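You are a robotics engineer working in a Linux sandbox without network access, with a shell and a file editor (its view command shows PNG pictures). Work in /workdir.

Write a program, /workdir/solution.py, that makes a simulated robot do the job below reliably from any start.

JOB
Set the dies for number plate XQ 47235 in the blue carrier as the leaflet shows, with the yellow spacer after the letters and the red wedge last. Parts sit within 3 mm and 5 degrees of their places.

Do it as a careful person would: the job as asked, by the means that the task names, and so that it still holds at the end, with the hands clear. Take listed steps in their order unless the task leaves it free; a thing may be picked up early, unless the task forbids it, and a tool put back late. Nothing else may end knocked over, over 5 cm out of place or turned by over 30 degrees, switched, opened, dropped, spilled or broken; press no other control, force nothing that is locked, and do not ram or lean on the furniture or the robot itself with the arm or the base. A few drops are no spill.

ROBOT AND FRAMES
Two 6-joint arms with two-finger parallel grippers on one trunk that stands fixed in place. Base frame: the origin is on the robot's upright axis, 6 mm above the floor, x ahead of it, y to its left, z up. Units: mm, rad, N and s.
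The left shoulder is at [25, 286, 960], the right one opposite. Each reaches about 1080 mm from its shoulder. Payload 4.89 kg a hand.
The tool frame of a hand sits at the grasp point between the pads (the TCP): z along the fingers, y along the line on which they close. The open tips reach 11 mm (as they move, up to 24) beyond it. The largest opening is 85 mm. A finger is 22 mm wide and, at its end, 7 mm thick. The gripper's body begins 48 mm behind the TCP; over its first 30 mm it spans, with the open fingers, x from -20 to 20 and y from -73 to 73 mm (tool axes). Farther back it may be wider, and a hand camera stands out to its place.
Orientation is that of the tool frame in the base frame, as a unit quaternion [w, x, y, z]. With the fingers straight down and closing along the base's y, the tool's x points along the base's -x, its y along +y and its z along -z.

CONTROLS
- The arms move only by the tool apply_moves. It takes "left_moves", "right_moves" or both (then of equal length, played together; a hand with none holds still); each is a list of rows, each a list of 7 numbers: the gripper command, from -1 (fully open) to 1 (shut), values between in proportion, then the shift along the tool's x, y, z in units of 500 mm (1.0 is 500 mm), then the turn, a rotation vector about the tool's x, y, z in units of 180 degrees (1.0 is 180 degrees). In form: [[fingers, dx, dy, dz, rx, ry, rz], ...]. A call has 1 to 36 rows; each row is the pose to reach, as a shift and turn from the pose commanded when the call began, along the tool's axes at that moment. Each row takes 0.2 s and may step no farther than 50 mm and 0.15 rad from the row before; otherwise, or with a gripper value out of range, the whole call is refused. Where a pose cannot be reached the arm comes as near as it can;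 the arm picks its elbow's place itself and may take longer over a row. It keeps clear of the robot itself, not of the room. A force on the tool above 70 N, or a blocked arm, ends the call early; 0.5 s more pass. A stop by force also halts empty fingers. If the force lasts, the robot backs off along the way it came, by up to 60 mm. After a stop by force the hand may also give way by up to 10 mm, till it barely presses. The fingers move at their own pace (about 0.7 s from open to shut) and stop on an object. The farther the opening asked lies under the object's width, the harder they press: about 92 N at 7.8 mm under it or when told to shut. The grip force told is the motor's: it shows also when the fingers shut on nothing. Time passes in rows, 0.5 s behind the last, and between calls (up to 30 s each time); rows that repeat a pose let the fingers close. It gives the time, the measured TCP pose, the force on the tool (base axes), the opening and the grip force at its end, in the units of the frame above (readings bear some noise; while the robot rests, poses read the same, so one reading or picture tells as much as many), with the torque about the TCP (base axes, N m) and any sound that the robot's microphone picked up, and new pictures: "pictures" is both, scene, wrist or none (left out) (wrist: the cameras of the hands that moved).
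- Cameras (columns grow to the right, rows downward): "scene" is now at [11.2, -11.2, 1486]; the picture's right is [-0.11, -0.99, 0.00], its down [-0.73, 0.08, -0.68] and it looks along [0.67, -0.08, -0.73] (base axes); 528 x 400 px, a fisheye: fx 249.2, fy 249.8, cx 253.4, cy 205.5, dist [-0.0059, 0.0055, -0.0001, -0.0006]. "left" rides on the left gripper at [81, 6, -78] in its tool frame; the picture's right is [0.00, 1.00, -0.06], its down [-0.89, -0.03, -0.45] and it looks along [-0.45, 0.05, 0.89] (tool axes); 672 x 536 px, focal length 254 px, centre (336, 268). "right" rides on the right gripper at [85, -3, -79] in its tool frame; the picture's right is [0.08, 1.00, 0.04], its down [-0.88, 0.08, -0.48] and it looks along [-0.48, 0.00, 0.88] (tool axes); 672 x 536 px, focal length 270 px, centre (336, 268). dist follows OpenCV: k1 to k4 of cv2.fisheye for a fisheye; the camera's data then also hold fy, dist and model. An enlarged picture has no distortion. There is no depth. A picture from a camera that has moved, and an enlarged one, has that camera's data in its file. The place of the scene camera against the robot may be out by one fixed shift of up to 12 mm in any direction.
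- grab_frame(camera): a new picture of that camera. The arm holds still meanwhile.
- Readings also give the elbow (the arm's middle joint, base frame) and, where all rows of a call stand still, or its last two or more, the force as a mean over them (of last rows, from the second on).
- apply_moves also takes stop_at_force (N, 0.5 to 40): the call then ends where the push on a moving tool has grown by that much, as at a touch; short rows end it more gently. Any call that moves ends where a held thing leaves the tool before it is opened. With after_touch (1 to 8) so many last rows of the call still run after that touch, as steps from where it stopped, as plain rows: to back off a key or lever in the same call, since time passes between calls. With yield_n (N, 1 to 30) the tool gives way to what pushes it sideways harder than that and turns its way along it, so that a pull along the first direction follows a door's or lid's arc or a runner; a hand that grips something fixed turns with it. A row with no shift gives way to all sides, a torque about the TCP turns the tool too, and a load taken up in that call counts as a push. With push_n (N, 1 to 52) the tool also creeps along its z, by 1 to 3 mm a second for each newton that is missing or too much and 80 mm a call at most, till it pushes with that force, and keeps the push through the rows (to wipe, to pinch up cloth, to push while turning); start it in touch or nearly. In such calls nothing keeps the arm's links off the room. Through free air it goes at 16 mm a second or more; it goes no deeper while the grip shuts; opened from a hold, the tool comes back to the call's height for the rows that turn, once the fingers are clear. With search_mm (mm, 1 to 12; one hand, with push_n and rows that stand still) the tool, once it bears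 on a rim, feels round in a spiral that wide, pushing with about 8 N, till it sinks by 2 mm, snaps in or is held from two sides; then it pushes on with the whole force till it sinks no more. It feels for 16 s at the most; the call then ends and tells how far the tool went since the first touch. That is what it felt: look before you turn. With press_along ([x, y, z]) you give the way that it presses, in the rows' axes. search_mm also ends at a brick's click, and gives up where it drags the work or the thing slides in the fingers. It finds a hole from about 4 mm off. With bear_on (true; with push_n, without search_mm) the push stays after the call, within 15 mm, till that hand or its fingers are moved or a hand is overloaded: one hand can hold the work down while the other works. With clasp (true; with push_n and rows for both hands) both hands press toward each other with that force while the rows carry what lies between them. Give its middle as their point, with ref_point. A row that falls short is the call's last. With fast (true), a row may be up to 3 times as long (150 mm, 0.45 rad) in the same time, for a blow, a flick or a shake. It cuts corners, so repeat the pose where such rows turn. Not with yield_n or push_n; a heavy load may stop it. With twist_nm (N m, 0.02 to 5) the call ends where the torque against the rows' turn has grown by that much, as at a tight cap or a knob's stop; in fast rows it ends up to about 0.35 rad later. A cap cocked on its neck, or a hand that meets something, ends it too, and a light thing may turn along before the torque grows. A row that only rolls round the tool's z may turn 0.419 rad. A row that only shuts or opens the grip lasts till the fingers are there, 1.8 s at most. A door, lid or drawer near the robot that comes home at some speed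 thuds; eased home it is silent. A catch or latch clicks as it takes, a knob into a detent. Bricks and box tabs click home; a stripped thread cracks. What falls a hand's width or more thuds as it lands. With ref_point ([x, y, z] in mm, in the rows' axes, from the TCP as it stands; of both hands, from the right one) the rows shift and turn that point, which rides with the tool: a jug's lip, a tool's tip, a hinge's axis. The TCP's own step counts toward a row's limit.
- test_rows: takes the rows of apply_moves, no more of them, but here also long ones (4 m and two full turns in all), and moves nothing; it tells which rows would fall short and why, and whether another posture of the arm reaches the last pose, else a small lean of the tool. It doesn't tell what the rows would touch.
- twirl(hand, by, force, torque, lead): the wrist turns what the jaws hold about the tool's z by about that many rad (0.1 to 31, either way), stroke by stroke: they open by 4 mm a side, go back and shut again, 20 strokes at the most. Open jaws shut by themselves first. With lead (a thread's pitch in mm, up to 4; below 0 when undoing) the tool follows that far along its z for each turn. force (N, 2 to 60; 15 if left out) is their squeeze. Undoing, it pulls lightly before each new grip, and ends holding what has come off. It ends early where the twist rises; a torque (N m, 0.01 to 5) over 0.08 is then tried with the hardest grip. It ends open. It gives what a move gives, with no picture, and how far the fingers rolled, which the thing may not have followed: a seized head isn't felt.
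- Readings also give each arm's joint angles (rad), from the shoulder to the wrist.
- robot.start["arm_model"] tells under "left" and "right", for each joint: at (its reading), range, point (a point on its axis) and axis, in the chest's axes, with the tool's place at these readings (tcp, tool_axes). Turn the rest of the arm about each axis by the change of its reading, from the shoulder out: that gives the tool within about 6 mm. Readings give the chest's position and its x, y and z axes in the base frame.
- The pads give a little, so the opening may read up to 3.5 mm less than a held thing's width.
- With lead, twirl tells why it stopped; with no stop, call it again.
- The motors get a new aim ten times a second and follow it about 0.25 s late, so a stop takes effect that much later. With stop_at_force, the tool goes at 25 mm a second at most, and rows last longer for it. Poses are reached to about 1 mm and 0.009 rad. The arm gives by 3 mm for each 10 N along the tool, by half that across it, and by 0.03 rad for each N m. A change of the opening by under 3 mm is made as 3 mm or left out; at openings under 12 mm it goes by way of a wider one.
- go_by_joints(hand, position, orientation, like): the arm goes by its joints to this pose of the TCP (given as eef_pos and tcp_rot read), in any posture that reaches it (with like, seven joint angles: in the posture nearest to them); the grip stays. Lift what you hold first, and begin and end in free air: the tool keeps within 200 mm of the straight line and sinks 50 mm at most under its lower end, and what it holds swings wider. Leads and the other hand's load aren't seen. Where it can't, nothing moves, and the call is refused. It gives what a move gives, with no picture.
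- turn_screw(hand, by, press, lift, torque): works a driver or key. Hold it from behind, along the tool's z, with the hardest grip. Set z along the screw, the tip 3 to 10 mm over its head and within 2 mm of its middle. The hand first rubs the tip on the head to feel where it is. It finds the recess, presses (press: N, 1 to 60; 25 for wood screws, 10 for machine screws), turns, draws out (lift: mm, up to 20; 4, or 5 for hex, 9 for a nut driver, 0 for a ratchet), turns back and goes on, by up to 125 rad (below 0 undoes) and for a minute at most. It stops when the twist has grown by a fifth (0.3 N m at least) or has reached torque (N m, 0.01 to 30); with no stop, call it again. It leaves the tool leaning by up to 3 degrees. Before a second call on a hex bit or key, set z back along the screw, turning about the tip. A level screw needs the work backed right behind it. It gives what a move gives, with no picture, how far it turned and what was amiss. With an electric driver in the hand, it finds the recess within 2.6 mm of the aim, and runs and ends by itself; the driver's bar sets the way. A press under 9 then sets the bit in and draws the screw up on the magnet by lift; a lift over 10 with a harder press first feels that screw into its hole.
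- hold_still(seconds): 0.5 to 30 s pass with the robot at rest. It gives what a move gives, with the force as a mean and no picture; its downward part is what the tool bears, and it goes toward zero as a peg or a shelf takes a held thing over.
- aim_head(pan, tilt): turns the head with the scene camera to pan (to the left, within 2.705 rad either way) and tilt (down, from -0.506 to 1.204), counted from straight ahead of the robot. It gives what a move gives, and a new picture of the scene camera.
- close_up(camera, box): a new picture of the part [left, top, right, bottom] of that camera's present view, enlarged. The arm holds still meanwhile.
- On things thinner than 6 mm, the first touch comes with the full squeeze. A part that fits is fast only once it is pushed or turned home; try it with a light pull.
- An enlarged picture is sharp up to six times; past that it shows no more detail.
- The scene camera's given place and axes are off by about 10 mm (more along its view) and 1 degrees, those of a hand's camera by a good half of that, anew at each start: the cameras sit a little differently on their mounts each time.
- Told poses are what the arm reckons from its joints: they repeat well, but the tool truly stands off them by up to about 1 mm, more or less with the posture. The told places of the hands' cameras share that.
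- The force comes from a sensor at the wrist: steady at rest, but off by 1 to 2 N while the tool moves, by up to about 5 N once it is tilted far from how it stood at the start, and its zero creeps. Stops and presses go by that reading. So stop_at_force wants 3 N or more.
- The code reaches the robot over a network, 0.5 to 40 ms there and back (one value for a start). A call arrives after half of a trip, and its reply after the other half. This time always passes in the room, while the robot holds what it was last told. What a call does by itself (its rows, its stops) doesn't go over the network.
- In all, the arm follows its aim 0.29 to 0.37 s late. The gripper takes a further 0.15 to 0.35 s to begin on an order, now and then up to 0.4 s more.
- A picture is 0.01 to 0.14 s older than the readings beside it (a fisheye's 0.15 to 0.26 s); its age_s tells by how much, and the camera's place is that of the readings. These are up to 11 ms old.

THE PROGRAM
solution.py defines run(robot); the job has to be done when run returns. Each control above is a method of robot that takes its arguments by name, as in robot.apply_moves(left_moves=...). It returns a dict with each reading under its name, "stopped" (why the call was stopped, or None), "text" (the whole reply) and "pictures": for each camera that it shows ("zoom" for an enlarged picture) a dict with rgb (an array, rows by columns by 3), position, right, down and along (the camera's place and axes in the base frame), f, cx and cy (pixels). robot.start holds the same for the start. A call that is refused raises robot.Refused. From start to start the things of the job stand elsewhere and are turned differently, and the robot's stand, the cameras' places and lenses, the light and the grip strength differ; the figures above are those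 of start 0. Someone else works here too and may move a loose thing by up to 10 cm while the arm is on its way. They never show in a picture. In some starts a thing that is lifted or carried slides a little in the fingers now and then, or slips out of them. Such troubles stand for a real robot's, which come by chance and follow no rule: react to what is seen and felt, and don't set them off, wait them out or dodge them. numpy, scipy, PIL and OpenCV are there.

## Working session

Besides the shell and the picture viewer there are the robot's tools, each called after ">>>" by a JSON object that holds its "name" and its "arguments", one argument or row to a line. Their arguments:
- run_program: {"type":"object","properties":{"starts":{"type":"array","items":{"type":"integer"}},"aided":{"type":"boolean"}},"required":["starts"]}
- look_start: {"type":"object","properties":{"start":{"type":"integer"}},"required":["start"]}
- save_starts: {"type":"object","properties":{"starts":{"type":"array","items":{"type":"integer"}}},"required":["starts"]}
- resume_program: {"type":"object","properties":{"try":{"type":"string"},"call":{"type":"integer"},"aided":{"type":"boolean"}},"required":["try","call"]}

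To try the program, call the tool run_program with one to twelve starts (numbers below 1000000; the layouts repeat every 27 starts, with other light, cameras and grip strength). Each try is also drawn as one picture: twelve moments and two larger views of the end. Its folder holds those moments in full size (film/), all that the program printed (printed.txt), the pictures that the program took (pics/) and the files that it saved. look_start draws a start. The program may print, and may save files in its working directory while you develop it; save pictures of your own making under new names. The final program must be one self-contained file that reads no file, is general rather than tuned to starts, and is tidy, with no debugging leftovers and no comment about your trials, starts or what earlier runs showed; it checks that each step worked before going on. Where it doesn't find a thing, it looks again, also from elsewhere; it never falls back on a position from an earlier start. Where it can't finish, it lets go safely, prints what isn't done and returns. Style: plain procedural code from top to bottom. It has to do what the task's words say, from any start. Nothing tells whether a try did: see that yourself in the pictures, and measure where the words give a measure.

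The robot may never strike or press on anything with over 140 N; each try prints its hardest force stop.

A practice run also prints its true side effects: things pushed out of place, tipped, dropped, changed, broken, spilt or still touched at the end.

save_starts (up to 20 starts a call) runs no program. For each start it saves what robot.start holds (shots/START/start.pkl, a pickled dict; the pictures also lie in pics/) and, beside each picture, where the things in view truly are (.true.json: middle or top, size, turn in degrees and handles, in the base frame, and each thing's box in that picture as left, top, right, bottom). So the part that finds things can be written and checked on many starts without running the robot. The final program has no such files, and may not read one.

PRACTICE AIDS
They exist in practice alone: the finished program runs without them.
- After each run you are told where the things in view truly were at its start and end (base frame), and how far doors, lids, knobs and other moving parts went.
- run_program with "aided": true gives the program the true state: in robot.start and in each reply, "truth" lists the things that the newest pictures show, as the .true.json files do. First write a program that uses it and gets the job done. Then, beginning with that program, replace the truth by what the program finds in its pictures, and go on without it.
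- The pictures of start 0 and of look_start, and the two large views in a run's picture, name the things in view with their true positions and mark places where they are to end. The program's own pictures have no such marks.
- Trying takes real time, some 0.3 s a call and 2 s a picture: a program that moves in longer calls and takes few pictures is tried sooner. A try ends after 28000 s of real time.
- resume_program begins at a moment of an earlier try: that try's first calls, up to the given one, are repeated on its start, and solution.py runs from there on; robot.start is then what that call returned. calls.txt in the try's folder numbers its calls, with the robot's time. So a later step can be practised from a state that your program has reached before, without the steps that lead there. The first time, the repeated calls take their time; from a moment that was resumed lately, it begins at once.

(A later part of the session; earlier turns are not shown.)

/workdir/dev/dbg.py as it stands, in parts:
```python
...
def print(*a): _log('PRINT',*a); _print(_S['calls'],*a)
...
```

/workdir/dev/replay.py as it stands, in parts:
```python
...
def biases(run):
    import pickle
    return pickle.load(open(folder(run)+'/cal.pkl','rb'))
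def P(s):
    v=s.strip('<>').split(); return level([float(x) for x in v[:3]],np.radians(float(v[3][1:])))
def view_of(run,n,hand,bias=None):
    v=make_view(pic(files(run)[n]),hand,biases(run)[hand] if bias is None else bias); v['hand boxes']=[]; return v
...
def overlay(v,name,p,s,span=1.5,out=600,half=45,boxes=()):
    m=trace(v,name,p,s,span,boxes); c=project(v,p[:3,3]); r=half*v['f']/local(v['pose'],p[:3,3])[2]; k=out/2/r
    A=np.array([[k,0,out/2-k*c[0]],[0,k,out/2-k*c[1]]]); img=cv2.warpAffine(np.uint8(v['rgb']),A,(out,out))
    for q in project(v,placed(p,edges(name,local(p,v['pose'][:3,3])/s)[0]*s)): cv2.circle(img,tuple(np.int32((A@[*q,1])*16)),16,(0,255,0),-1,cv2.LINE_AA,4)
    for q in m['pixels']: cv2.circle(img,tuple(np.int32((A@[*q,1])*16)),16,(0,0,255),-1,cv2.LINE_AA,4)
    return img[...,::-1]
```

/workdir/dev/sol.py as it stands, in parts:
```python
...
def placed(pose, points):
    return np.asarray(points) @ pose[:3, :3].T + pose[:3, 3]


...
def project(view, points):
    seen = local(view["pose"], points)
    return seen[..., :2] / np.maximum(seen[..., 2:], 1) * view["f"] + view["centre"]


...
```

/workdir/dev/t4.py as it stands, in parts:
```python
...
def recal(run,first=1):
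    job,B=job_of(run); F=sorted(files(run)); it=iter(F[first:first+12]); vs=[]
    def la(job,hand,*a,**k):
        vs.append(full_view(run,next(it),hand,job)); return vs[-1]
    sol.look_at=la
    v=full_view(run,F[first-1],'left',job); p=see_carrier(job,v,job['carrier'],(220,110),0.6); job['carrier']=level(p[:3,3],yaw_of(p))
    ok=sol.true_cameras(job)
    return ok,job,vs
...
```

View /tmp/m.png

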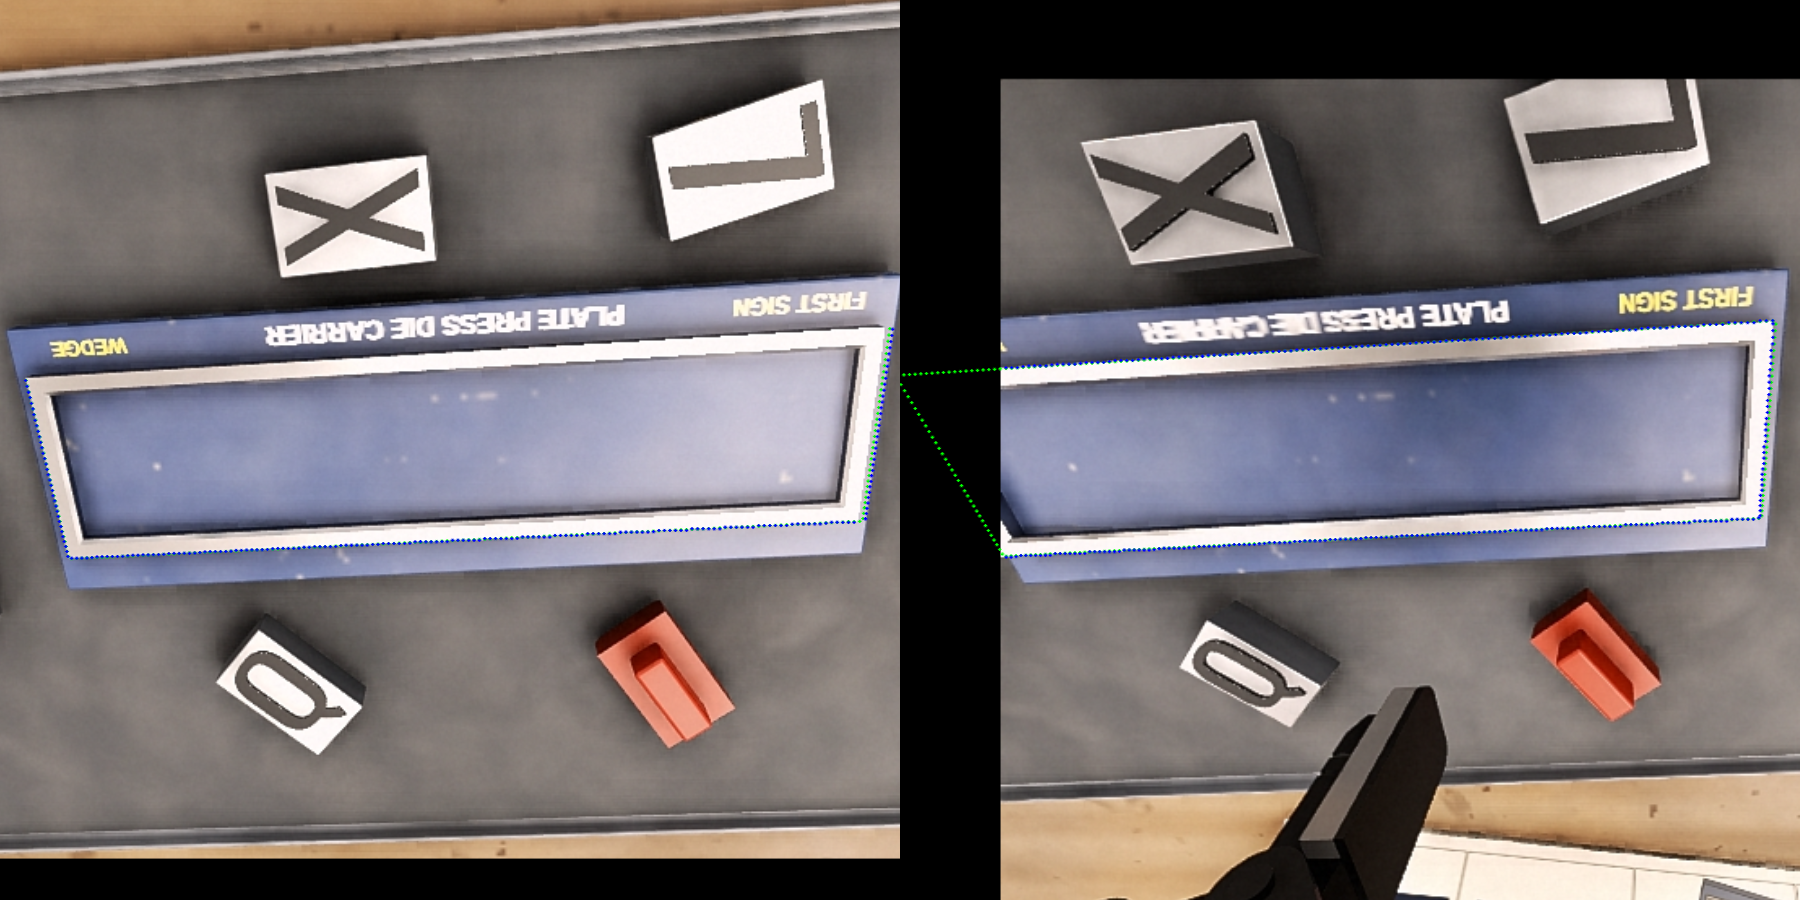

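```bash
cd /workdir && awk '$1>=176' runs/020_start12/log.txt | grep -v 'seated' | cut -c1-230
```

```text
176  set_fingers  right 43.35 -> None at <922.8 -298.2 777.6 y-166.6 s179.8> F[0.4, 0.1, 0.6] w53.2/40 
177     TRUTH figure five die [922.0, -297.0, 772.0] 14.0 0 [762.0, 783.0] 
178     TRUTH figure five die [922.0, -297.0, 807.0] 14.0 0 [796.0, 817.0] 
178 insert  5 {right w53 m6.5 tilt-0.0 tcp[ 0.   0.  11.2]}
179     TRUTH figure five die [800.0, -105.0, 807.0] -86.0 0 [796.0, 818.0] 
180   best_fit -> (<800.7 -106.5 813.7 y-86.4 s0.3> 0.94) 5 view#180 moved [-0.5  0.1  0.8]
180  measure_held  5 {right w53 m6.5 tilt0.2 tcp[ 0.4 -0.1 10.4]} -> (view#180 <800.7 -106.5 813.7 y-86.4 s0.3>) {right w53 m6.5 tilt0.2 tcp[ 0.4 -0.1 10.4]}
180  fit -> (<792.3 19.6 769.7 y-86.4 s0.0> 0.99) carrier view#180 moved [-0.  -0.2  0. ]
181     TRUTH figure five die [798.0, -75.0, 806.0] -86.0 0 [795.0, 817.0] 
182      TRUTH figure five die [798.0, -76.0, 776.0] -86.0 0 [765.0, 787.0] 
182  feel  right <798.4 -77.7 793.0 y93.7 s179.8> -> 0.69 at <798.0 -78.3 793.1 y93.7 s179.5> F[0.1, 0.5, -0.3] w53.2/40 
183      TRUTH figure five die [798.0, -73.0, 775.0] -86.0 0 [765.0, 786.0] 
183  feel  right <798.1 -74.2 793.0 y93.7 s179.8> -> 1.62 at <798.7 -75.7 792.7 y93.6 s179.5> F[-0.2, -2.7, -0.4] w53.2/40 
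184  feel  right <798.1 -74.2 783.0 y93.7 s179.8> -> 8.31 at <798.6 -75.6 791.2 y93.6 s179.6> F[-0.7, -3.9, 1.0] w53.2/40 stopped in row 9 (right hand): the force on the tool changed by as much as was asked; the 
185  set_fingers  right 61.35 -> None at <798.6 -75.7 791.2 y93.6 s179.6> F[0.3, 0.2, 0.3] w61.3/0 
186  check_flat  right 5
187   best_fit -> (<798.8 -75.5 780.0 y-86.4 s0.1> 0.96) 5 view#187 moved [ 0.2  0.5 -1.1]
187 = -> True 
187 inspect  right (X Q spacer 4 7 2 3 5)
189  fit -> (<792.4 18.9 769.7 y-86.4 s0.0> 1.00) carrier view#189 moved [ 0.6 -0.1  0. ]
189 plan  wedge -> ({right w53 m6.5 tilt-0.0 tcp[ 0.   0.  11.2]} None) 
189 examine  wedge {right w53 m6.5 tilt-0.0 tcp[ 0.   0.  11.2]}
191  best_fit -> (<919.7 -203.0 766.3 y118.9 s0.4> 0.98) wedge view#191 moved [0.7 1.5 3.4]
191  best_fit -> (<919.7 -203.0 766.4 y118.7 s0.0> 0.98) wedge view#191 moved [-0.  0.  0.]
191 = -> True 
191 pick  wedge {right w53 m6.5 tilt-0.0 tcp[ 0.   0.  11.2]}
193  feel  right <919.7 -203.0 777.6 y-61.3 s180.0> -> 0.43 at <919.4 -202.8 777.3 y-61.3 s179.8> F[0.6, -0.1, -0.1] w66.4/0 
194  set_fingers  right 43.35 -> None at <920.5 -202.9 777.6 y-61.3 s179.8> F[-0.1, 0.5, 1.9] w53.2/40 
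195     TRUTH locking wedge [920.0, -202.0, 779.0] 119.0 0 [762.0, 796.0] 
196     TRUTH locking wedge [919.0, -201.0, 814.0] 119.0 0 [797.0, 831.0] 
196 insert  wedge {right w53 m6.5 tilt-0.0 tcp[ 0.   0.  11.2]}
197     TRUTH locking wedge [798.0, -74.0, 813.0] 94.0 0 [796.0, 830.0] 
198   best_fit -> (<798.1 -75.4 812.2 y93.8 s1.4> 0.85) wedge view#198 moved [ 0.3  0.  -0.4]
198  measure_held  wedge {right w53 m6.5 tilt1.3 tcp[-0.5 -0.  11.6]} -> (view#198 <798.1 -75.4 812.2 y93.8 s1.4>) {right w53 m6.5 tilt1.3 tcp[-0.5 -0.  11.6]}
198  fit -> (<791.9 18.9 769.7 y-86.4 s0.0> 0.99) carrier view#198 moved [ 0.  -0.5  0. ]
199     TRUTH locking wedge [799.0, -106.0, 814.0] 94.0 1 [796.0, 831.0] 
200      TRUTH locking wedge [799.0, -106.0, 783.0] 94.0 1 [766.0, 801.0] 
200  feel  right <799.9 -107.2 794.3 y-86.4 s178.7> -> 0.46 at <799.5 -107.3 794.1 y-86.1 s178.6> F[0.4, 0.0, -0.3] w53.2/40 
201      TRUTH locking wedge [800.0, -106.0, 781.0] 94.0 1 [763.0, 798.0] 
201  feel  right <799.9 -107.2 784.3 y-86.4 s178.7> -> 7.25 at <800.2 -107.4 791.5 y-86.1 s178.8> F[-0.4, -0.3, 2.8] w53.2/39 stopped in row 10 (right hand): the force on the tool changed by as much as was asked; the
202  set_fingers  right 61.35 -> None at <800.2 -107.4 791.6 y-86.1 s178.8> F[0.2, -0.1, 0.6] w62.1/0 
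203  check_flat  right wedge
204   best_fit -> (<800.1 -108.5 779.7 y93.5 s8.3> 0.91) wedge view#204 moved [-0.9 -0.1 -1.4]
204 PRINT Trying again: wedge does not lie flat in its slot.
204 recover  wedge
204 search_part  wedge ([ 799.9 -107.5  781.1])
206  find_parts view#206 <799.9 -107.5 767.9 y-86.4 s0.0> (130 130) -> 5<798.6 -74.2 780.0 y-86.5 s0.0> 3<796.5 -42.7 780.3 y-86.4 s0.0> 2<794.5 -11.2 780.1 y-86.4 s0.0> 8<843.0 -199.9 767.6 y-86.4 s0.0> 
208  find_parts view#208 <799.9 -107.5 767.9 y-86.4 s0.0> (130 130) -> 5<800.3 -74.4 779.4 y-86.4 s0.0> 3<798.2 -42.8 779.5 y-86.4 s0.0> 8<843.5 -200.3 767.4 y-86.3 s0.0> 2<796.7 -11.0 778.9 y-86.5 s0.0> wedge<800.0 -107.3 780.5 y
208 plan  wedge -> ({right w53 m6.5 tilt-0.0 tcp[ 0.   0.  11.2]} None) 
208 examine  wedge {right w53 m6.5 tilt-0.0 tcp[ 0.   0.  11.2]}
210  best_fit -> (<800.6 -107.8 779.8 y93.9 s1.6> 0.86) wedge view#210 moved [-0.5 -0.5 -0.7]
210  best_fit -> (<800.6 -108.0 779.9 y93.9 s0.0> 0.87) wedge view#210 moved [-0.2 -0.   0. ]
210 = -> True 
210 pick  wedge {right w53 m6.5 tilt-0.0 tcp[ 0.   0.  11.2]}
212  feel  right <800.6 -108.0 791.1 y93.9 s180.0> -> 0.28 at <800.7 -108.0 790.8 y94.1 s180.0> F[0.1, 0.1, 0.6] w65.9/0 
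213  set_fingers  right 43.35 -> None at <800.3 -108.1 791.8 y94.1 s179.8> F[0.1, 0.9, 1.8] w53.2/40 
214     TRUTH locking wedge [800.0, -106.0, 792.0] 94.0 1 [774.0, 810.0] 
215     TRUTH locking wedge [800.0, -106.0, 811.0] 94.0 0 [793.0, 828.0] 
215 insert  wedge {right w53 m6.5 tilt-0.0 tcp[ 0.   0.  11.2]}
216     TRUTH locking wedge [798.0, -79.0, 811.0] -110.0 0 [793.0, 828.0] 
217     TRUTH locking wedge [798.0, -74.0, 810.0] -87.0 0 [793.0, 827.0] 
218   best_fit -> (<798.5 -75.2 808.8 y-86.7 s1.2> 0.84) wedge view#218 moved [ 0.1  0.2 -4.1]
218  measure_held  wedge {right w53 m6.5 tilt1.2 tcp[ 0.3 -0.2 15.3]} -> (view#218 <798.5 -75.2 808.8 y-86.7 s1.2>) {right w53 m6.5 tilt1.2 tcp[ 0.3 -0.2 15.3]}
218  fit -> (<792.1 18.9 769.7 y-86.4 s0.0> 0.99) carrier view#218 moved [ 0.  -0.4  0. ]
219     TRUTH locking wedge [799.0, -106.0, 814.0] -87.0 1 [797.0, 832.0] 
220      TRUTH locking wedge [800.0, -106.0, 784.0] -87.0 1 [767.0, 801.0] 
220  feel  right <799.9 -106.9 797.9 y-86.3 s178.8> -> 0.09 at <799.9 -107.0 797.9 y-86.6 s179.0> F[0.2, -0.2, 0.5] w53.2/40 
221      TRUTH locking wedge [800.0, -106.0, 781.0] -86.0 1 [763.0, 798.0] 
221  feel  right <799.9 -106.9 787.9 y-86.3 s178.8> -> 6.83 at <800.3 -107.4 794.7 y-86.2 s179.2> F[-0.8, 0.1, 2.7] w53.2/41 stopped in row 10 (right hand): the force on the tool changed by as much as was asked; the
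222  set_fingers  right 61.35 -> None at <800.2 -107.5 794.8 y-86.2 s178.7> F[0.5, -0.2, 0.8] w62.1/0 
223  check_flat  right wedge
224   best_fit -> (<799.8 -108.5 779.6 y-86.2 s8.3> 0.91) wedge view#224 moved [ 0.9 -0.3 -1.6]
224 PRINT Trying again: wedge does not lie flat in its slot.
224 recover  wedge
224 search_part  wedge ([ 800.1 -107.5  781.1])
226  find_parts view#226 <800.1 -107.5 767.9 y-86.4 s0.0> (130 130) -> 5<798.7 -74.2 779.7 y-86.3 s0.0> 3<796.6 -42.8 780.1 y-86.5 s0.0> 2<794.5 -11.5 780.4 y-86.3 s0.0> 8<843.1 -200.0 767.6 y-86.4 s0.0> 
228  find_parts view#228 <800.1 -107.5 767.9 y-86.4 s0.0> (130 130) -> 5<800.3 -74.2 779.4 y-86.3 s0.0> 3<798.1 -42.7 779.7 y-86.3 s0.0> 8<843.7 -200.2 767.2 y-86.3 s0.0> 2<796.6 -10.9 779.0 y-86.3 s0.0> wedge<801.1 -107.1 779.2 y
228 plan  wedge -> ({right w53 m6.5 tilt-8.0 tcp[ 3.   0.  12.5]} None) 
228 examine  wedge {right w53 m6.5 tilt-8.0 tcp[ 3.   0.  12.5]}
230  best_fit -> (<800.1 -107.0 780.0 y93.9 s1.6> 0.79) wedge view#230 moved [0.1 1.  0.8]
230  best_fit -> (<800.0 -107.2 779.7 y93.7 s0.0> 0.79) wedge view#230 moved [-0.1  0.1 -0.2]
230 PRINT Trying again: wedge is not where it was.
230 recover  wedge
230 search_part  wedge ([ 801.1 -107.1  779.2])
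232  find_parts view#232 <801.1 -107.1 767.9 y-86.4 s0.0> (130 130) -> 5<798.5 -74.0 779.9 y-86.5 s0.0> 3<796.4 -42.5 780.0 y-86.5 s0.0> 2<794.3 -11.1 779.9 y-86.3 s0.0> 8<842.9 -199.7 767.7 y-86.4 s0.0> 
234  find_parts view#234 <801.1 -107.1 767.9 y-86.4 s0.0> (130 130) -> 5<800.0 -74.0 779.7 y-86.3 s0.0> 3<798.1 -42.4 779.6 y-86.3 s0.0> 8<843.4 -199.9 767.5 y-86.3 s0.0> 2<796.3 -10.7 779.2 y-86.6 s0.0> wedge<801.3 -106.9 778.9 y
234 plan  wedge -> ({right w53 m6.5 tilt8.0 tcp[-3.   0.  12.5]} None) 
234 examine  wedge {right w53 m6.5 tilt8.0 tcp[-3.   0.  12.5]}
236  best_fit -> (<800.0 -108.6 780.3 y93.7 s6.6> 0.92) wedge view#236 moved [-1.7  1.4  1.5]
236 = -> False 
236 plan  wedge -> ({right w53 m6.5 tilt8.0 tcp[-3.   0.  12.5]} None) 
236 examine  wedge {right w53 m6.5 tilt8.0 tcp[-3.   0.  12.5]}
238  best_fit -> (<799.8 -108.6 779.3 y93.9 s8.1> 0.92) wedge view#238 moved [ 0.2  0.2 -1. ]
238 = -> True 
238 pick  wedge {right w53 m6.5 tilt8.0 tcp[-3.   0.  12.5]}
240  feel  right <800.0 -109.8 792.2 y-86.2 s179.5> -> 0.65 at <800.4 -109.6 791.7 y-86.4 s179.5> F[0.1, 0.0, 0.4] w65.9/0 
241  set_fingers  right 43.35 -> None at <800.4 -109.7 791.9 y-85.9 s179.5> F[0.5, -0.1, 1.8] w53.7/40 
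242     TRUTH locking wedge [800.0, -106.0, 793.0] -86.0 1 [775.0, 810.0] 
243     TRUTH locking wedge [800.0, -106.0, 817.0] -86.0 1 [800.0, 834.0] 
243 insert  wedge {right w53 m6.5 tilt8.0 tcp[-3.   0.  12.5]}
244     TRUTH locking wedge [798.0, -73.0, 812.0] -86.0 5 [794.0, 831.0] 
245   best_fit -> (<797.9 -73.5 811.0 y93.4 s4.5> 0.83) wedge view#245 moved [ 2.   0.2 -2.7]
245  measure_held  wedge {right w53 m6.5 tilt3.7 tcp[-3.9 -0.2 15.6]} -> (view#245 <797.9 -73.5 811.0 y93.4 s4.5>) {right w53 m6.5 tilt3.7 tcp[-3.9 -0.2 15.6]}
245  fit -> (<791.8 18.9 769.7 y-86.4 s0.0> 1.00) carrier view#245 moved [ 0.  -0.6  0. ]
246     TRUTH locking wedge [800.0, -107.0, 814.0] -86.0 1 [796.0, 831.0] 
247      TRUTH locking wedge [800.0, -106.0, 784.0] -86.0 1 [767.0, 802.0] 
247  feel  right <800.3 -110.5 798.2 y-86.3 s176.3> -> 0.46 at <800.5 -110.8 798.5 y-86.5 s176.3> F[0.3, 0.2, 0.0] w53.2/40 
248      TRUTH locking wedge [800.0, -106.0, 781.0] -86.0 1 [763.0, 798.0] 
248  feel  right <800.3 -110.5 788.2 y-86.3 s176.3> -> 6.93 at <800.6 -111.0 795.1 y-86.5 s176.3> F[0.1, 0.5, 1.3] w53.2/40 stopped in row 10 (right hand): the force on the tool changed by as much as was asked; the
249  set_fingers  right 61.35 -> None at <800.6 -111.0 795.1 y-86.5 s176.3> F[-0.3, 0.5, 0.3] w62.1/0 
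250  check_flat  right wedge
251   best_fit -> (<800.1 -108.6 780.2 y93.8 s7.3> 0.93) wedge view#251 moved [-1.1 -0.2 -1. ]
251 PRINT Trying again: wedge does not lie flat in its slot.
251 recover  wedge
251 search_part  wedge ([ 799.8 -107.5  781.1])
253  find_parts view#253 <799.8 -107.5 767.9 y-86.4 s0.0> (130 130) -> 3<796.6 -42.8 780.6 y-86.5 s0.0> 5<798.7 -74.2 779.5 y-86.5 s0.0> 2<794.5 -11.3 780.0 y-86.4 s0.0> 8<843.1 -199.9 767.7 y-86.4 s0.0> 
255  find_parts view#255 <799.8 -107.5 767.9 y-86.4 s0.0> (130 130) -> 5<800.0 -74.3 779.6 y-86.4 s0.0> 3<798.2 -42.7 779.3 y-86.4 s0.0> 8<843.8 -200.3 766.9 y-86.3 s0.0> 2<796.5 -11.0 779.0 y-86.4 s0.0> 
257  find_parts view#257 <799.8 -107.5 767.9 y-86.4 s0.0> (130 130) -> 8<843.0 -199.7 768.0 y-86.4 s0.0> 3<796.6 -41.0 779.9 y-86.6 s0.0> 2<794.4 -9.9 780.2 y-86.2 s0.0> 5<798.7 -72.4 779.2 y-86.6 s0.0> 
259  find_parts view#259 <799.8 -107.5 767.9 y-86.4 s0.0> (130 130) -> 7<793.3 19.4 779.6 y-86.3 s0.0> 3<797.1 -43.4 780.5 y-86.4 s0.0> 2<795.0 -12.1 780.4 y-86.4 s0.0> 5<799.2 -75.1 780.0 y-86.5 s0.0> 8<844.0 -201.3 766.4 y-86.5 
259  find_tumbled_wedge -> <799.3 -106.9 780.3 y93.1 s1.0> 
259 plan  wedge -> ({right w53 m6.5 tilt8.0 tcp[ 3.  -0.  12.5]} None) 
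259 examine  wedge {right w53 m6.5 tilt8.0 tcp[ 3.  -0.  12.5]}
261  best_fit -> (<800.8 -108.1 779.7 y93.6 s1.2> 0.83) wedge view#261 moved [-1.3 -1.4 -0.6]
261  best_fit -> (<800.8 -108.3 779.7 y93.5 s0.0> 0.84) wedge view#261 moved [-0.2 -0.  -0. ]
261 PRINT Trying again: wedge is not where it was.
261 recover  wedge
261 search_part  wedge ([ 799.3 -106.9  780.3])
263  find_parts view#263 <799.3 -106.9 767.9 y-86.4 s0.0> (130 130) -> 5<798.7 -74.1 779.6 y-86.3 s0.0> 7<792.7 21.0 778.6 y-86.3 s0.0> 3<796.6 -42.7 780.3 y-86.4 s0.0> 8<843.1 -199.9 767.5 y-86.4 s0.0> 2<794.6 -11.3 780.0 y-86.4 
265  find_parts view#265 <799.3 -106.9 767.9 y-86.4 s0.0> (130 130) -> 3<798.5 -42.4 779.4 y-86.3 s0.0> 5<800.2 -74.1 779.8 y-86.4 s0.0> 8<843.7 -200.0 767.4 y-86.3 s0.0> 2<796.7 -10.7 779.1 y-86.3 s0.0> wedge<801.3 -107.0 779.5 y
265 plan  wedge -> ({right w53 m6.5 tilt-8.0 tcp[-3.   0.  12.5]} None) 
265 examine  wedge {right w53 m6.5 tilt-8.0 tcp[-3.   0.  12.5]}
267  best_fit -> (<800.6 -107.6 779.6 y93.5 s1.5> 0.91) wedge view#267 moved [-0.6  0.7  0.1]
267  best_fit -> (<800.6 -107.7 779.2 y93.4 s0.0> 0.92) wedge view#267 moved [-0.1  0.  -0.4]
267 = -> True 
267 pick  wedge {right w53 m6.5 tilt-8.0 tcp[-3.   0.  12.5]}
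269  feel  right <800.8 -110.7 791.8 y93.4 s172.0> -> 0.33 at <800.7 -111.0 791.9 y93.3 s171.9> F[0.8, -0.7, 0.7] w65.9/0 
270  set_fingers  right 43.35 -> None at <800.5 -111.1 792.0 y93.7 s171.9> F[-0.9, -0.8, 0.3] w53.2/40 
271     TRUTH locking wedge [800.0, -106.0, 793.0] -86.0 1 [775.0, 810.0] 
272     TRUTH locking wedge [800.0, -106.0, 814.0] -87.0 1 [797.0, 832.0] 
272 insert  wedge {right w53 m6.5 tilt-8.0 tcp[-3.   0.  12.5]}
273     TRUTH locking wedge [797.0, -79.0, 814.0] 70.0 1 [797.0, 832.0] 
274     TRUTH locking wedge [798.0, -74.0, 814.0] 93.0 1 [797.0, 831.0] 
275   best_fit -> (<798.3 -75.0 812.8 y-86.7 s1.4> 0.87) wedge view#275 moved [-0.3 -0.  -0. ]
275  measure_held  wedge {right w53 m6.5 tilt-6.8 tcp[-2.5 -0.  12.6]} -> (view#275 <798.3 -75.0 812.8 y-86.7 s1.4>) {right w53 m6.5 tilt-6.8 tcp[-2.5 -0.  12.6]}
275  fit -> (<792.1 18.0 769.7 y-86.4 s0.0> 0.99) carrier view#275 moved [ 0.9 -0.4  0. ]
276     TRUTH locking wedge [799.0, -107.0, 814.0] 94.0 0 [797.0, 832.0] 
277      TRUTH locking wedge [800.0, -107.0, 784.0] 94.0 0 [767.0, 801.0] 
277  feel  right <799.9 -105.1 795.2 y-86.1 s173.2> -> 0.15 at <799.8 -105.0 795.2 y-86.2 s173.2> F[-0.4, 0.1, 0.6] w53.2/40 
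278      TRUTH locking wedge [800.0, -106.0, 781.0] 94.0 0 [763.0, 798.0] 
278  feel  right <799.9 -105.1 785.2 y-86.1 s173.2> -> 6.69 at <800.1 -104.6 791.9 y-86.1 s173.1> F[0.9, 0.3, 1.0] w53.2/40 stopped in row 10 (right hand): the force on the tool changed by as much as was asked; the
279  set_fingers  right 61.35 -> None at <800.1 -104.7 791.9 y-86.1 s173.1> F[-0.3, 0.3, 0.9] w62.1/0 
280  check_flat  right wedge
281   best_fit -> (<800.1 -107.3 779.7 y-86.2 s0.6> 0.77) wedge view#281 moved [-1.2  0.  -1.5]
281 = -> True 
281 inspect  right (X Q spacer 4 7 2 3 5 wedge)
283  fit -> (<792.6 18.7 769.7 y-86.5 s0.0> 1.00) carrier view#283 moved [0.3 0.2 0. ]
284 PRINT All nine parts sit in their slots.
284 PRINT real 519 s
```

```bash
cd /workdir && awk '$1>=272' runs/020_start17/log.txt | grep -v 'seated .* [XQ4723] ' | cut -c1-230
```

```text
273  find_parts view#273 <837.3 -25.7 759.7 y-94.1 s0.0> (130 130) -> 3<804.9 -85.7 772.9 y-94.2 s0.0> spacer<815.0 46.5 771.6 y-94.4 s0.0> 2<807.9 -52.9 772.1 y-94.2 s0.0> 5<802.2 -122.2 773.0 y-94.6 s0.0> 7<810.8 -19.7 771.1 y-9
275  find_parts view#275 <837.3 -25.7 759.7 y-94.1 s0.0> (130 130) -> 5<801.3 -121.6 772.4 y-94.5 s0.0> spacer<813.5 47.1 771.3 y-94.2 s0.0> 3<803.9 -85.1 772.5 y-94.2 s0.0> 2<806.4 -51.7 771.3 y-94.2 s0.0> 7<808.7 -17.3 769.3 y-9
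275 plan  wedge -> ({left w56 m6.5 tilt-15.0 tcp[ 5.9  0.  12.2]} None) 
275 examine  wedge {left w56 m6.5 tilt-15.0 tcp[ 5.9  0.  12.2]}
278  best_fit -> (<916.2 57.3 758.5 y120.4 s0.2> 0.99) wedge view#278 moved [ 1.7 -1.9 -3.4]
278  best_fit -> (<916.2 57.3 758.5 y120.4 s0.0> 0.99) wedge view#278 moved [-0. -0. -0.]
278 = -> True 
278 pick  wedge {left w56 m6.5 tilt-15.0 tcp[ 5.9  0.  12.2]}
280  feel  left <913.2 62.3 770.7 y-59.6 s165.0> -> 0.38 at <913.1 62.2 770.4 y-59.7 s165.1> F[0.1, -0.5, 1.0] w69.2/0 
281  set_fingers  left 46.13 -> None at <913.1 62.2 770.5 y-59.8 s165.1> F[-0.2, -0.4, 1.0] w55.2/77 
282     TRUTH locking wedge [916.0, 57.0, 770.0] -60.0 0 [752.0, 788.0] 
283     TRUTH locking wedge [915.0, 57.0, 806.0] -60.0 0 [788.0, 824.0] 
283 insert  wedge {left w56 m6.5 tilt-15.0 tcp[ 5.9  0.  12.2]}
284     TRUTH locking wedge [800.0, -123.0, 805.0] -94.0 0 [787.0, 823.0] 
285   best_fit -> (<800.5 -122.3 806.4 y86.3 s0.8> 0.90) wedge view#285 moved [0.  0.3 1.2]
285  measure_held  wedge {left w56 m6.5 tilt-15.8 tcp[ 6.  -0.3 10.9]} -> (view#285 <800.5 -122.3 806.4 y86.3 s0.8>) {left w56 m6.5 tilt-15.8 tcp[ 6.  -0.3 10.9]}
285  fit -> (<808.1 -19.6 761.6 y-94.2 s0.0> 1.00) carrier view#285 moved [-1.6 -0.8  0. ]
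286     TRUTH locking wedge [798.0, -153.0, 805.0] -94.0 1 [787.0, 823.0] 
287      TRUTH figure five die [801.0, -120.0, 765.0] -94.0 0 [755.0, 776.0] 
287      TRUTH locking wedge [798.0, -153.0, 773.0] -94.0 1 [755.0, 791.0] 
287  feel  left <799.1 -145.7 786.0 y-94.3 s164.2> -> 0.88 at <799.1 -146.2 785.3 y-94.4 s164.2> F[-0.4, -0.6, 0.6] w55.2/77 
288  feel  left <799.1 -145.7 776.0 y-94.3 s164.2> -> 8.67 at <799.2 -145.3 784.7 y-94.4 s164.1> F[-0.9, 0.1, 2.9] w55.2/77 stopped in row 10 (left hand): the force on the tool changed by as much as was asked; the 
289  set_fingers  left 64.13 -> None at <799.2 -145.3 784.7 y-94.4 s164.1> F[0.0, -0.5, 1.1] w64.0/0 
290  check_flat  left wedge
291   best_fit -> (<798.2 -151.1 772.9 y85.1 s4.6> 0.90) wedge view#291 moved [ 1.4  0.2 -0.7]
291 PRINT Trying again: wedge does not lie flat in its slot.
291 recover  wedge
291 search_part  wedge ([ 798.3 -152.6  773.6])
292    play short <510.0 419.9 1049.9 y180.0 s180.0> at <509.0 418.1 1053.2 y-179.9 s179.7> F[-0.4, -0.9, 0.8] w64.0/0  None
295  find_parts view#295 <798.3 -152.6 759.7 y-94.1 s0.0> (130 130) -> 8<830.5 -239.6 759.4 y-94.2 s0.0> 5<802.1 -118.1 771.3 y-94.2 s0.0> 3<804.4 -83.9 771.5 y-94.2 s0.0> 2<807.0 -50.7 770.7 y-94.1 s0.0> 
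297  find_parts view#297 <798.3 -152.6 759.7 y-94.1 s0.0> (130 130) -> 8<831.0 -240.0 759.1 y-94.3 s0.0> 5<803.9 -118.2 771.2 y-94.3 s0.0> 3<806.1 -83.9 771.4 y-94.3 s0.0> 2<808.6 -51.0 771.5 y-94.3 s0.0> 
299  find_parts view#299 <798.3 -152.6 759.7 y-94.1 s0.0> (130 130) -> 8<830.5 -239.2 759.1 y-94.2 s0.0> 3<804.3 -82.3 771.4 y-94.1 s0.0> 5<802.2 -115.8 769.9 y-94.3 s0.0> 2<806.8 -49.4 771.2 y-94.1 s0.0> 
301  find_parts view#301 <798.3 -152.6 759.7 y-94.1 s0.0> (130 130) -> 3<804.7 -85.3 772.4 y-94.3 s0.0> 2<807.4 -52.4 771.5 y-94.2 s0.0> 5<802.4 -119.6 772.0 y-94.3 s0.0> 8<831.1 -241.0 758.7 y-94.3 s0.0> 
301  find_tumbled_wedge -> <799.5 -152.3 770.1 y85.3 s9.1> 
301 plan  wedge -> ({right w56 m6.5 tilt-0.0 tcp[ 0.   0.  14.9]} <757.4 -214.4 759.7 y-94.1 s0.0>) 
301 examine  wedge {right w56 m6.5 tilt-0.0 tcp[ 0.   0.  14.9]}
303  best_fit -> (<797.7 -151.4 775.1 y85.8 s0.4> 0.93) wedge view#303 moved [1.2 2.5 4.6]
303  best_fit -> (<797.7 -151.4 775.2 y85.9 s0.0> 0.92) wedge view#303 moved [-0.  -0.   0.1]
303 = -> False 
303 plan  wedge -> ({right w56 m6.5 tilt-0.0 tcp[ 0.  0. 10.]} None) 
303 examine  wedge {right w56 m6.5 tilt-0.0 tcp[ 0.  0. 10.]}
305  best_fit -> (<796.9 -150.0 773.2 y85.8 s1.5> 0.91) wedge view#305 moved [ 1.3  0.9 -2. ]
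305  best_fit -> (<796.9 -150.0 773.4 y85.8 s0.0> 0.90) wedge view#305 moved [0.  0.  0.2]
305 = -> True 
305 pick  wedge {right w56 m6.5 tilt-0.0 tcp[ 0.  0. 10.]}
307  feel  right <796.9 -150.0 783.4 y-94.2 s180.0> -> 0.46 at <797.0 -150.4 783.6 y-94.4 s179.9> F[-1.4, 0.8, 0.6] w69.2/0 
308  set_fingers  right 46.13 -> None at <797.9 -150.7 784.1 y-93.9 s179.9> F[2.1, 0.8, 1.4] w55.6/77 
309     TRUTH locking wedge [797.0, -151.0, 784.0] -94.0 1 [766.0, 802.0] 
310     TRUTH locking wedge [797.0, -152.0, 805.0] -94.0 1 [787.0, 823.0] 
310 insert  wedge {right w56 m6.5 tilt-0.0 tcp[ 0.  0. 10.]}
311     TRUTH locking wedge [802.0, -123.0, 804.0] -95.0 1 [786.0, 823.0] 
312   best_fit -> (<800.7 -121.7 805.1 y85.3 s0.5> 0.83) wedge view#312 moved [ 0.5  1.2 -0.4]
312  measure_held  wedge {right w56 m6.5 tilt0.5 tcp[-0.6 -1.2 10.5]} -> (view#312 <800.7 -121.7 805.1 y85.3 s0.5>) {right w56 m6.5 tilt0.5 tcp[-0.6 -1.2 10.5]}
312  fit -> (<806.6 -21.1 761.6 y-94.2 s0.0> 0.93) carrier view#312 moved [-0.  -2.2  0. ]
313     TRUTH locking wedge [798.0, -155.0, 805.0] -94.0 1 [787.0, 823.0] 
314      TRUTH locking wedge [799.0, -155.0, 775.0] -94.0 1 [757.0, 793.0] 
314  feel  right <798.0 -153.8 785.6 y-93.8 s179.5> -> 1.01 at <798.4 -153.6 786.5 y-93.8 s179.4> F[-1.0, 1.8, 2.3] w55.2/76 
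315      TRUTH locking wedge [798.0, -153.0, 772.0] -94.0 0 [755.0, 790.0] 
315  feel  right <798.0 -153.8 775.6 y-93.8 s179.5> -> 8.06 at <797.9 -151.8 783.4 y-93.8 s179.2> F[-0.8, 4.9, 1.9] w55.2/77 stopped in row 10 (right hand): the force on the tool changed by as much as was asked; the
316     play short <797.9 -151.8 783.4 y-93.8 s179.2> at <798.2 -154.3 783.2 y-93.9 s179.6> F[-1.8, 0.3, 0.3] w64.0/0  None
316  set_fingers  right 64.13 -> None at <798.2 -154.3 783.2 y-93.9 s179.6> F[-1.8, 0.3, 0.3] w64.0/0 
317  check_flat  right wedge
318   best_fit -> (<796.9 -151.5 772.7 y86.0 s2.4> 0.89) wedge view#318 moved [ 2.6  0.1 -0.9]
318 = -> True 
318 inspect  right (X Q spacer 4 7 2 3 5 wedge)
320  fit -> (<809.0 -21.4 761.6 y-94.2 s0.0> 1.00) carrier view#320 moved [0.2 0.3 0. ]
320  seated  view#320 spacer -> True [-0.3 -0.   0. ]
320  seated  view#320 5 -> True [-2.   0.3  0. ]
320  seated  view#320 wedge -> True [-1.1 -0.3  0. ]
321 PRINT All nine parts sit in their slots.
321 PRINT real 571 s
```

```bash
cd /workdir && cat dev/t8.py; cat > /tmp/b.py <<'E'
from t4 import *
ims=[]
for run,n,hand,p in (('20_12',204,'right','<800.1 -107.0 780.0 y93.6'),('20_12',230,'right','<800.1 -107.0 780.0 y93.6'),('20_12',281,'right','<800.1 -107.3 779.7 y93.6'),('20_12',206,'right','<800.5 -106 780.0 y93.6'),('20_12',198,'right','<798.1 -75.4 812.2 y93.8'),('20_17',291,'left','<798.2 -152.1 772.9 y85.8'),('20_17',318,'right','<796.9 -151.5 772.7 y86.0'),('20_17',295,'right','<799.5 -151.5 771.5 y86.0')):
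    v=view_of(run,n,hand); ims.append(overlay(v,'wedge',P(p),biases(run)['size'],1.5,out=480,half=42))
cv2.imwrite('/tmp/m.png',np.vstack([np.hstack(ims[:4]),np.hstack(ims[4:])]))
E
PYTHONPATH=$PYTHONPATH:dev python3 /tmp/b.py
```

```text
# replay all held / examine wedge fits
from replay import *
import pickle
def cases(name):
    for f in sorted(glob.glob('/workdir/runs/0[1-9]*/log.txt')):
        r=f.split('/')[-2]; run=r.replace('start','')
        if int(r[:3])<14 or not glob.glob(f[:-7]+'cal.pkl'): continue
        L=open(f).read().split('\n'); truth=None; hand=None
        tn={'wedge':'locking wedge','spacer':'seal spacer'}[name]
        for i,l in enumerate(L):
            if 'TRUTH '+tn in l: truth=l.split(tn)[1][:50]
            m=re.search(r'(examine|insert)  %s \{(\w+) w\d+ m[\d.]+ tilt(\S+) tcp\[(.*?)\]'%name,l)
            if m: stage,hand,tilt,tcp=m[1],m[2],float(m[3]),np.array(m[4].split(),float); seen=set()
            m=re.search(r'best_fit -> \((<.*?>) ([\d.]+)\) %s view#(\d+)'%name,l)
            if m and m[3] not in seen: seen.add(m[3]); yield run,stage,hand,tilt,tcp,int(m[3]),m[1],truth
if __name__=='__main__':
  ims=[]
  for run,stage,hand,tilt,tcp,n,old,truth in cases('wedge'):
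    B=biases(run); v=view_of(run,n,hand); s=B['size']; tool=v['told']@np.linalg.inv(B['mount'][hand])
    if stage=='insert':
        g=frame(turn=(0,-np.radians(tilt),0))@DOWN; g[:3,3]=(abs(tcp[0])*np.sign(-tilt),0,tcp[2]); guess=tool@np.linalg.inv(g); bx=hand_boxes(tool,LENGTH*s-2)[:4]
        res=[fit(v,'wedge',guess@frame((x,0,z),(0,a,0)),s,GRIPPED,bx) for x,z,a in ((0,0,0),(1,1,.08),(-1,0,-.08))]
    else:
        bx=hand_boxes(tool,66)[:-1]; res=[fit(v,'wedge',P(old)@frame((x,0,z),(b,a,0)),s,LOOSE,bx) for x,z,a,b in ((0,0,0,0),(1,1,.08,0),(-1,0,-.05,.05))]
    print(run,stage,tilt,n,old,'TRUE',truth); print('       ',' | '.join('%s %.2f'%(d(p),sh) for p,sh in res))
    ims.append(overlay(v,'wedge',res[0][0],s,0.9,400,40,bx))
  ims+=[ims[0]*0]*(-len(ims)%4); cv2.imwrite('/tmp/m.png',np.vstack([np.hstack(ims[i:i+4]) for i in range(0,len(ims),4)][-3:]))
```

View /tmp/m.png

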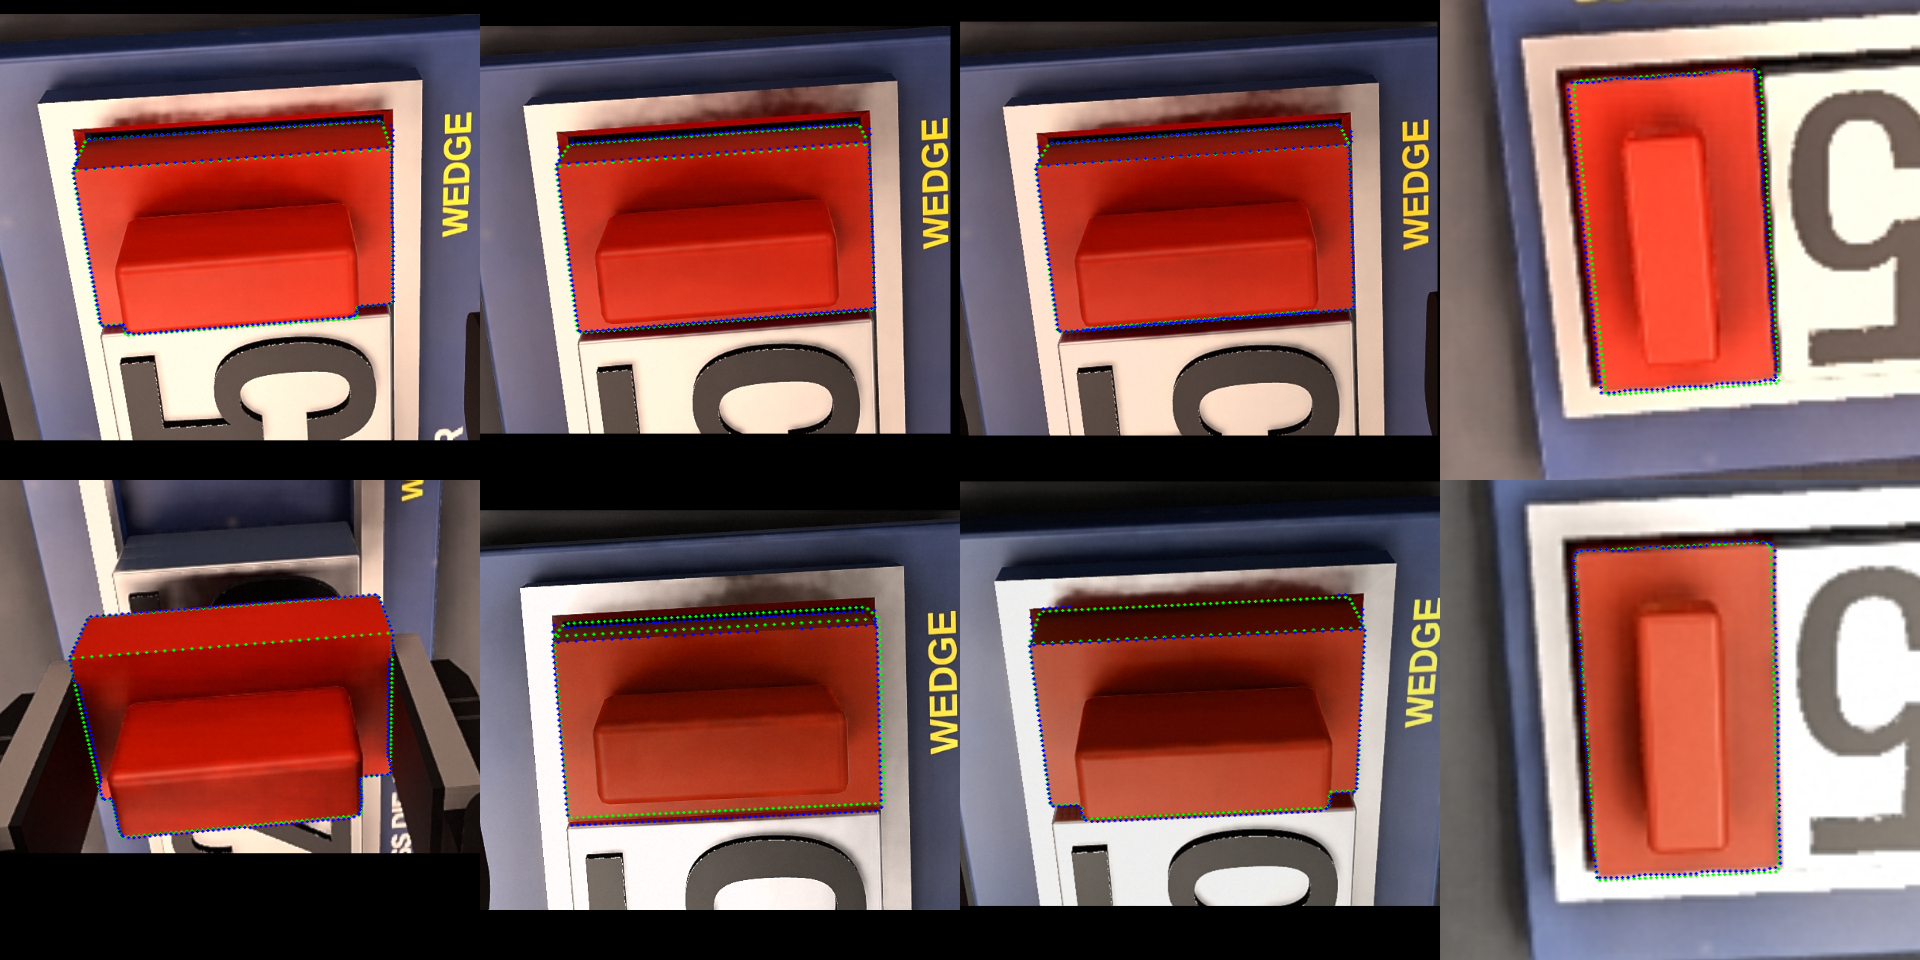

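```bash
cd /workdir && cat > /tmp/b.py <<'E'
from t4 import *
np.set_printoptions(precision=0,linewidth=250)
ok,job,vs=recal('20_17')
c=job['carrier']; s=job['size']
print(np.arange(-9,10,1.))
for i in (0,2,6,8):
  v=vs[i]
  for sg in (-1,1):
    pts=placed(c,[(sg*(147.8*s+t),10,0) for t in np.arange(-9,10,1.)])
    pr=cv2.remap(v['rgb'],np.float32(project(v,pts))[None],None,cv2.INTER_LINEAR)[0]
    if pr.sum(): print(i,sg); print(pr[:,0]); print(pr[:,2]); print(1.5*pr[:,0]-pr[:,2])
E
PYTHONPATH=$PYTHONPATH:dev python3 /tmp/b.py
```

```text
[-9. -8. -7. -6. -5. -4. -3. -2. -1.  0.  1.  2.  3.  4.  5.  6.  7.  8.  9.]
0 -1
[225. 220. 251. 254. 254. 253. 255. 250. 199. 205. 180.  98. 105. 100. 104. 108. 108. 110. 116.]
[210. 202. 244. 249. 248. 247. 249. 247. 197. 208. 190. 102.  97.  90.  94.  98.  98. 100. 106.]
[128. 129. 133. 132. 133. 133. 133. 128. 102.  99.  79.  45.  61.  60.  61.  64.  64.  64.  67.]
0 1
[ 28.  98. 248. 236. 219. 221. 221. 221. 224. 180.  91.  95.  84.  82.  87.  89.  96. 102. 107.]
[ 51. 101. 234. 218. 196. 196. 196. 198. 204. 180. 123. 135. 109.  83.  80.  81.  86.  92.  96.]
[ -9.  46. 139. 136. 132. 136. 136. 134. 133.  89.  13.   7.  17.  40.  51.  54.  58.  60.  64.]
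2 -1
[ 55. 187. 206. 255. 255. 253. 253. 254. 241. 197. 198. 199.  94. 100. 100. 103. 103. 103. 104.]
[ 57. 177. 195. 248. 247. 246. 245. 247. 239. 198. 201. 208. 102.  94.  89.  91.  92.  93.  93.]
[ 26. 104. 114. 134. 135. 134. 134. 135. 123.  98.  96.  90.  39.  56.  62.  64.  62.  62.  63.]
6 -1
[237. 230. 240. 241. 241. 241. 241. 233. 190. 192. 106.  98.  98. 102. 102. 102. 103. 104. 105.]
[229. 221. 237. 240. 241. 240. 241. 235. 196. 204. 114.  94.  90.  94.  94.  95.  95.  96.  96.]
[127. 123. 123. 122. 121. 122. 120. 115.  89.  85.  45.  53.  57.  59.  59.  58.  59.  60.  61.]
6 1
[ 29. 105. 225. 216. 208. 207. 207. 205. 208. 127.  82.  86.  77.  70.  74.  80.  86.  92.  96.]
[ 50. 108. 214. 202. 190. 190. 189. 187. 196. 141. 121. 130. 111.  78.  70.  75.  81.  86.  91.]
[ -7.  50. 123. 122. 122. 121. 123. 121. 117.  50.   2.  -1.   4.  27.  41.  46.  49.  52.  53.]
8 -1
[245. 241. 249. 249. 250. 249. 249. 245. 205. 207. 121. 105. 103. 108. 111. 115. 117. 117. 113.]
[236. 234. 246. 248. 249. 249. 249. 247. 209. 215. 129. 102.  96.  99. 103. 107. 108. 108. 105.]
[131. 128. 128. 126. 126. 124. 124. 120.  98.  95.  52.  55.  58.  62.  63.  66.  67.  68.  66.]
```

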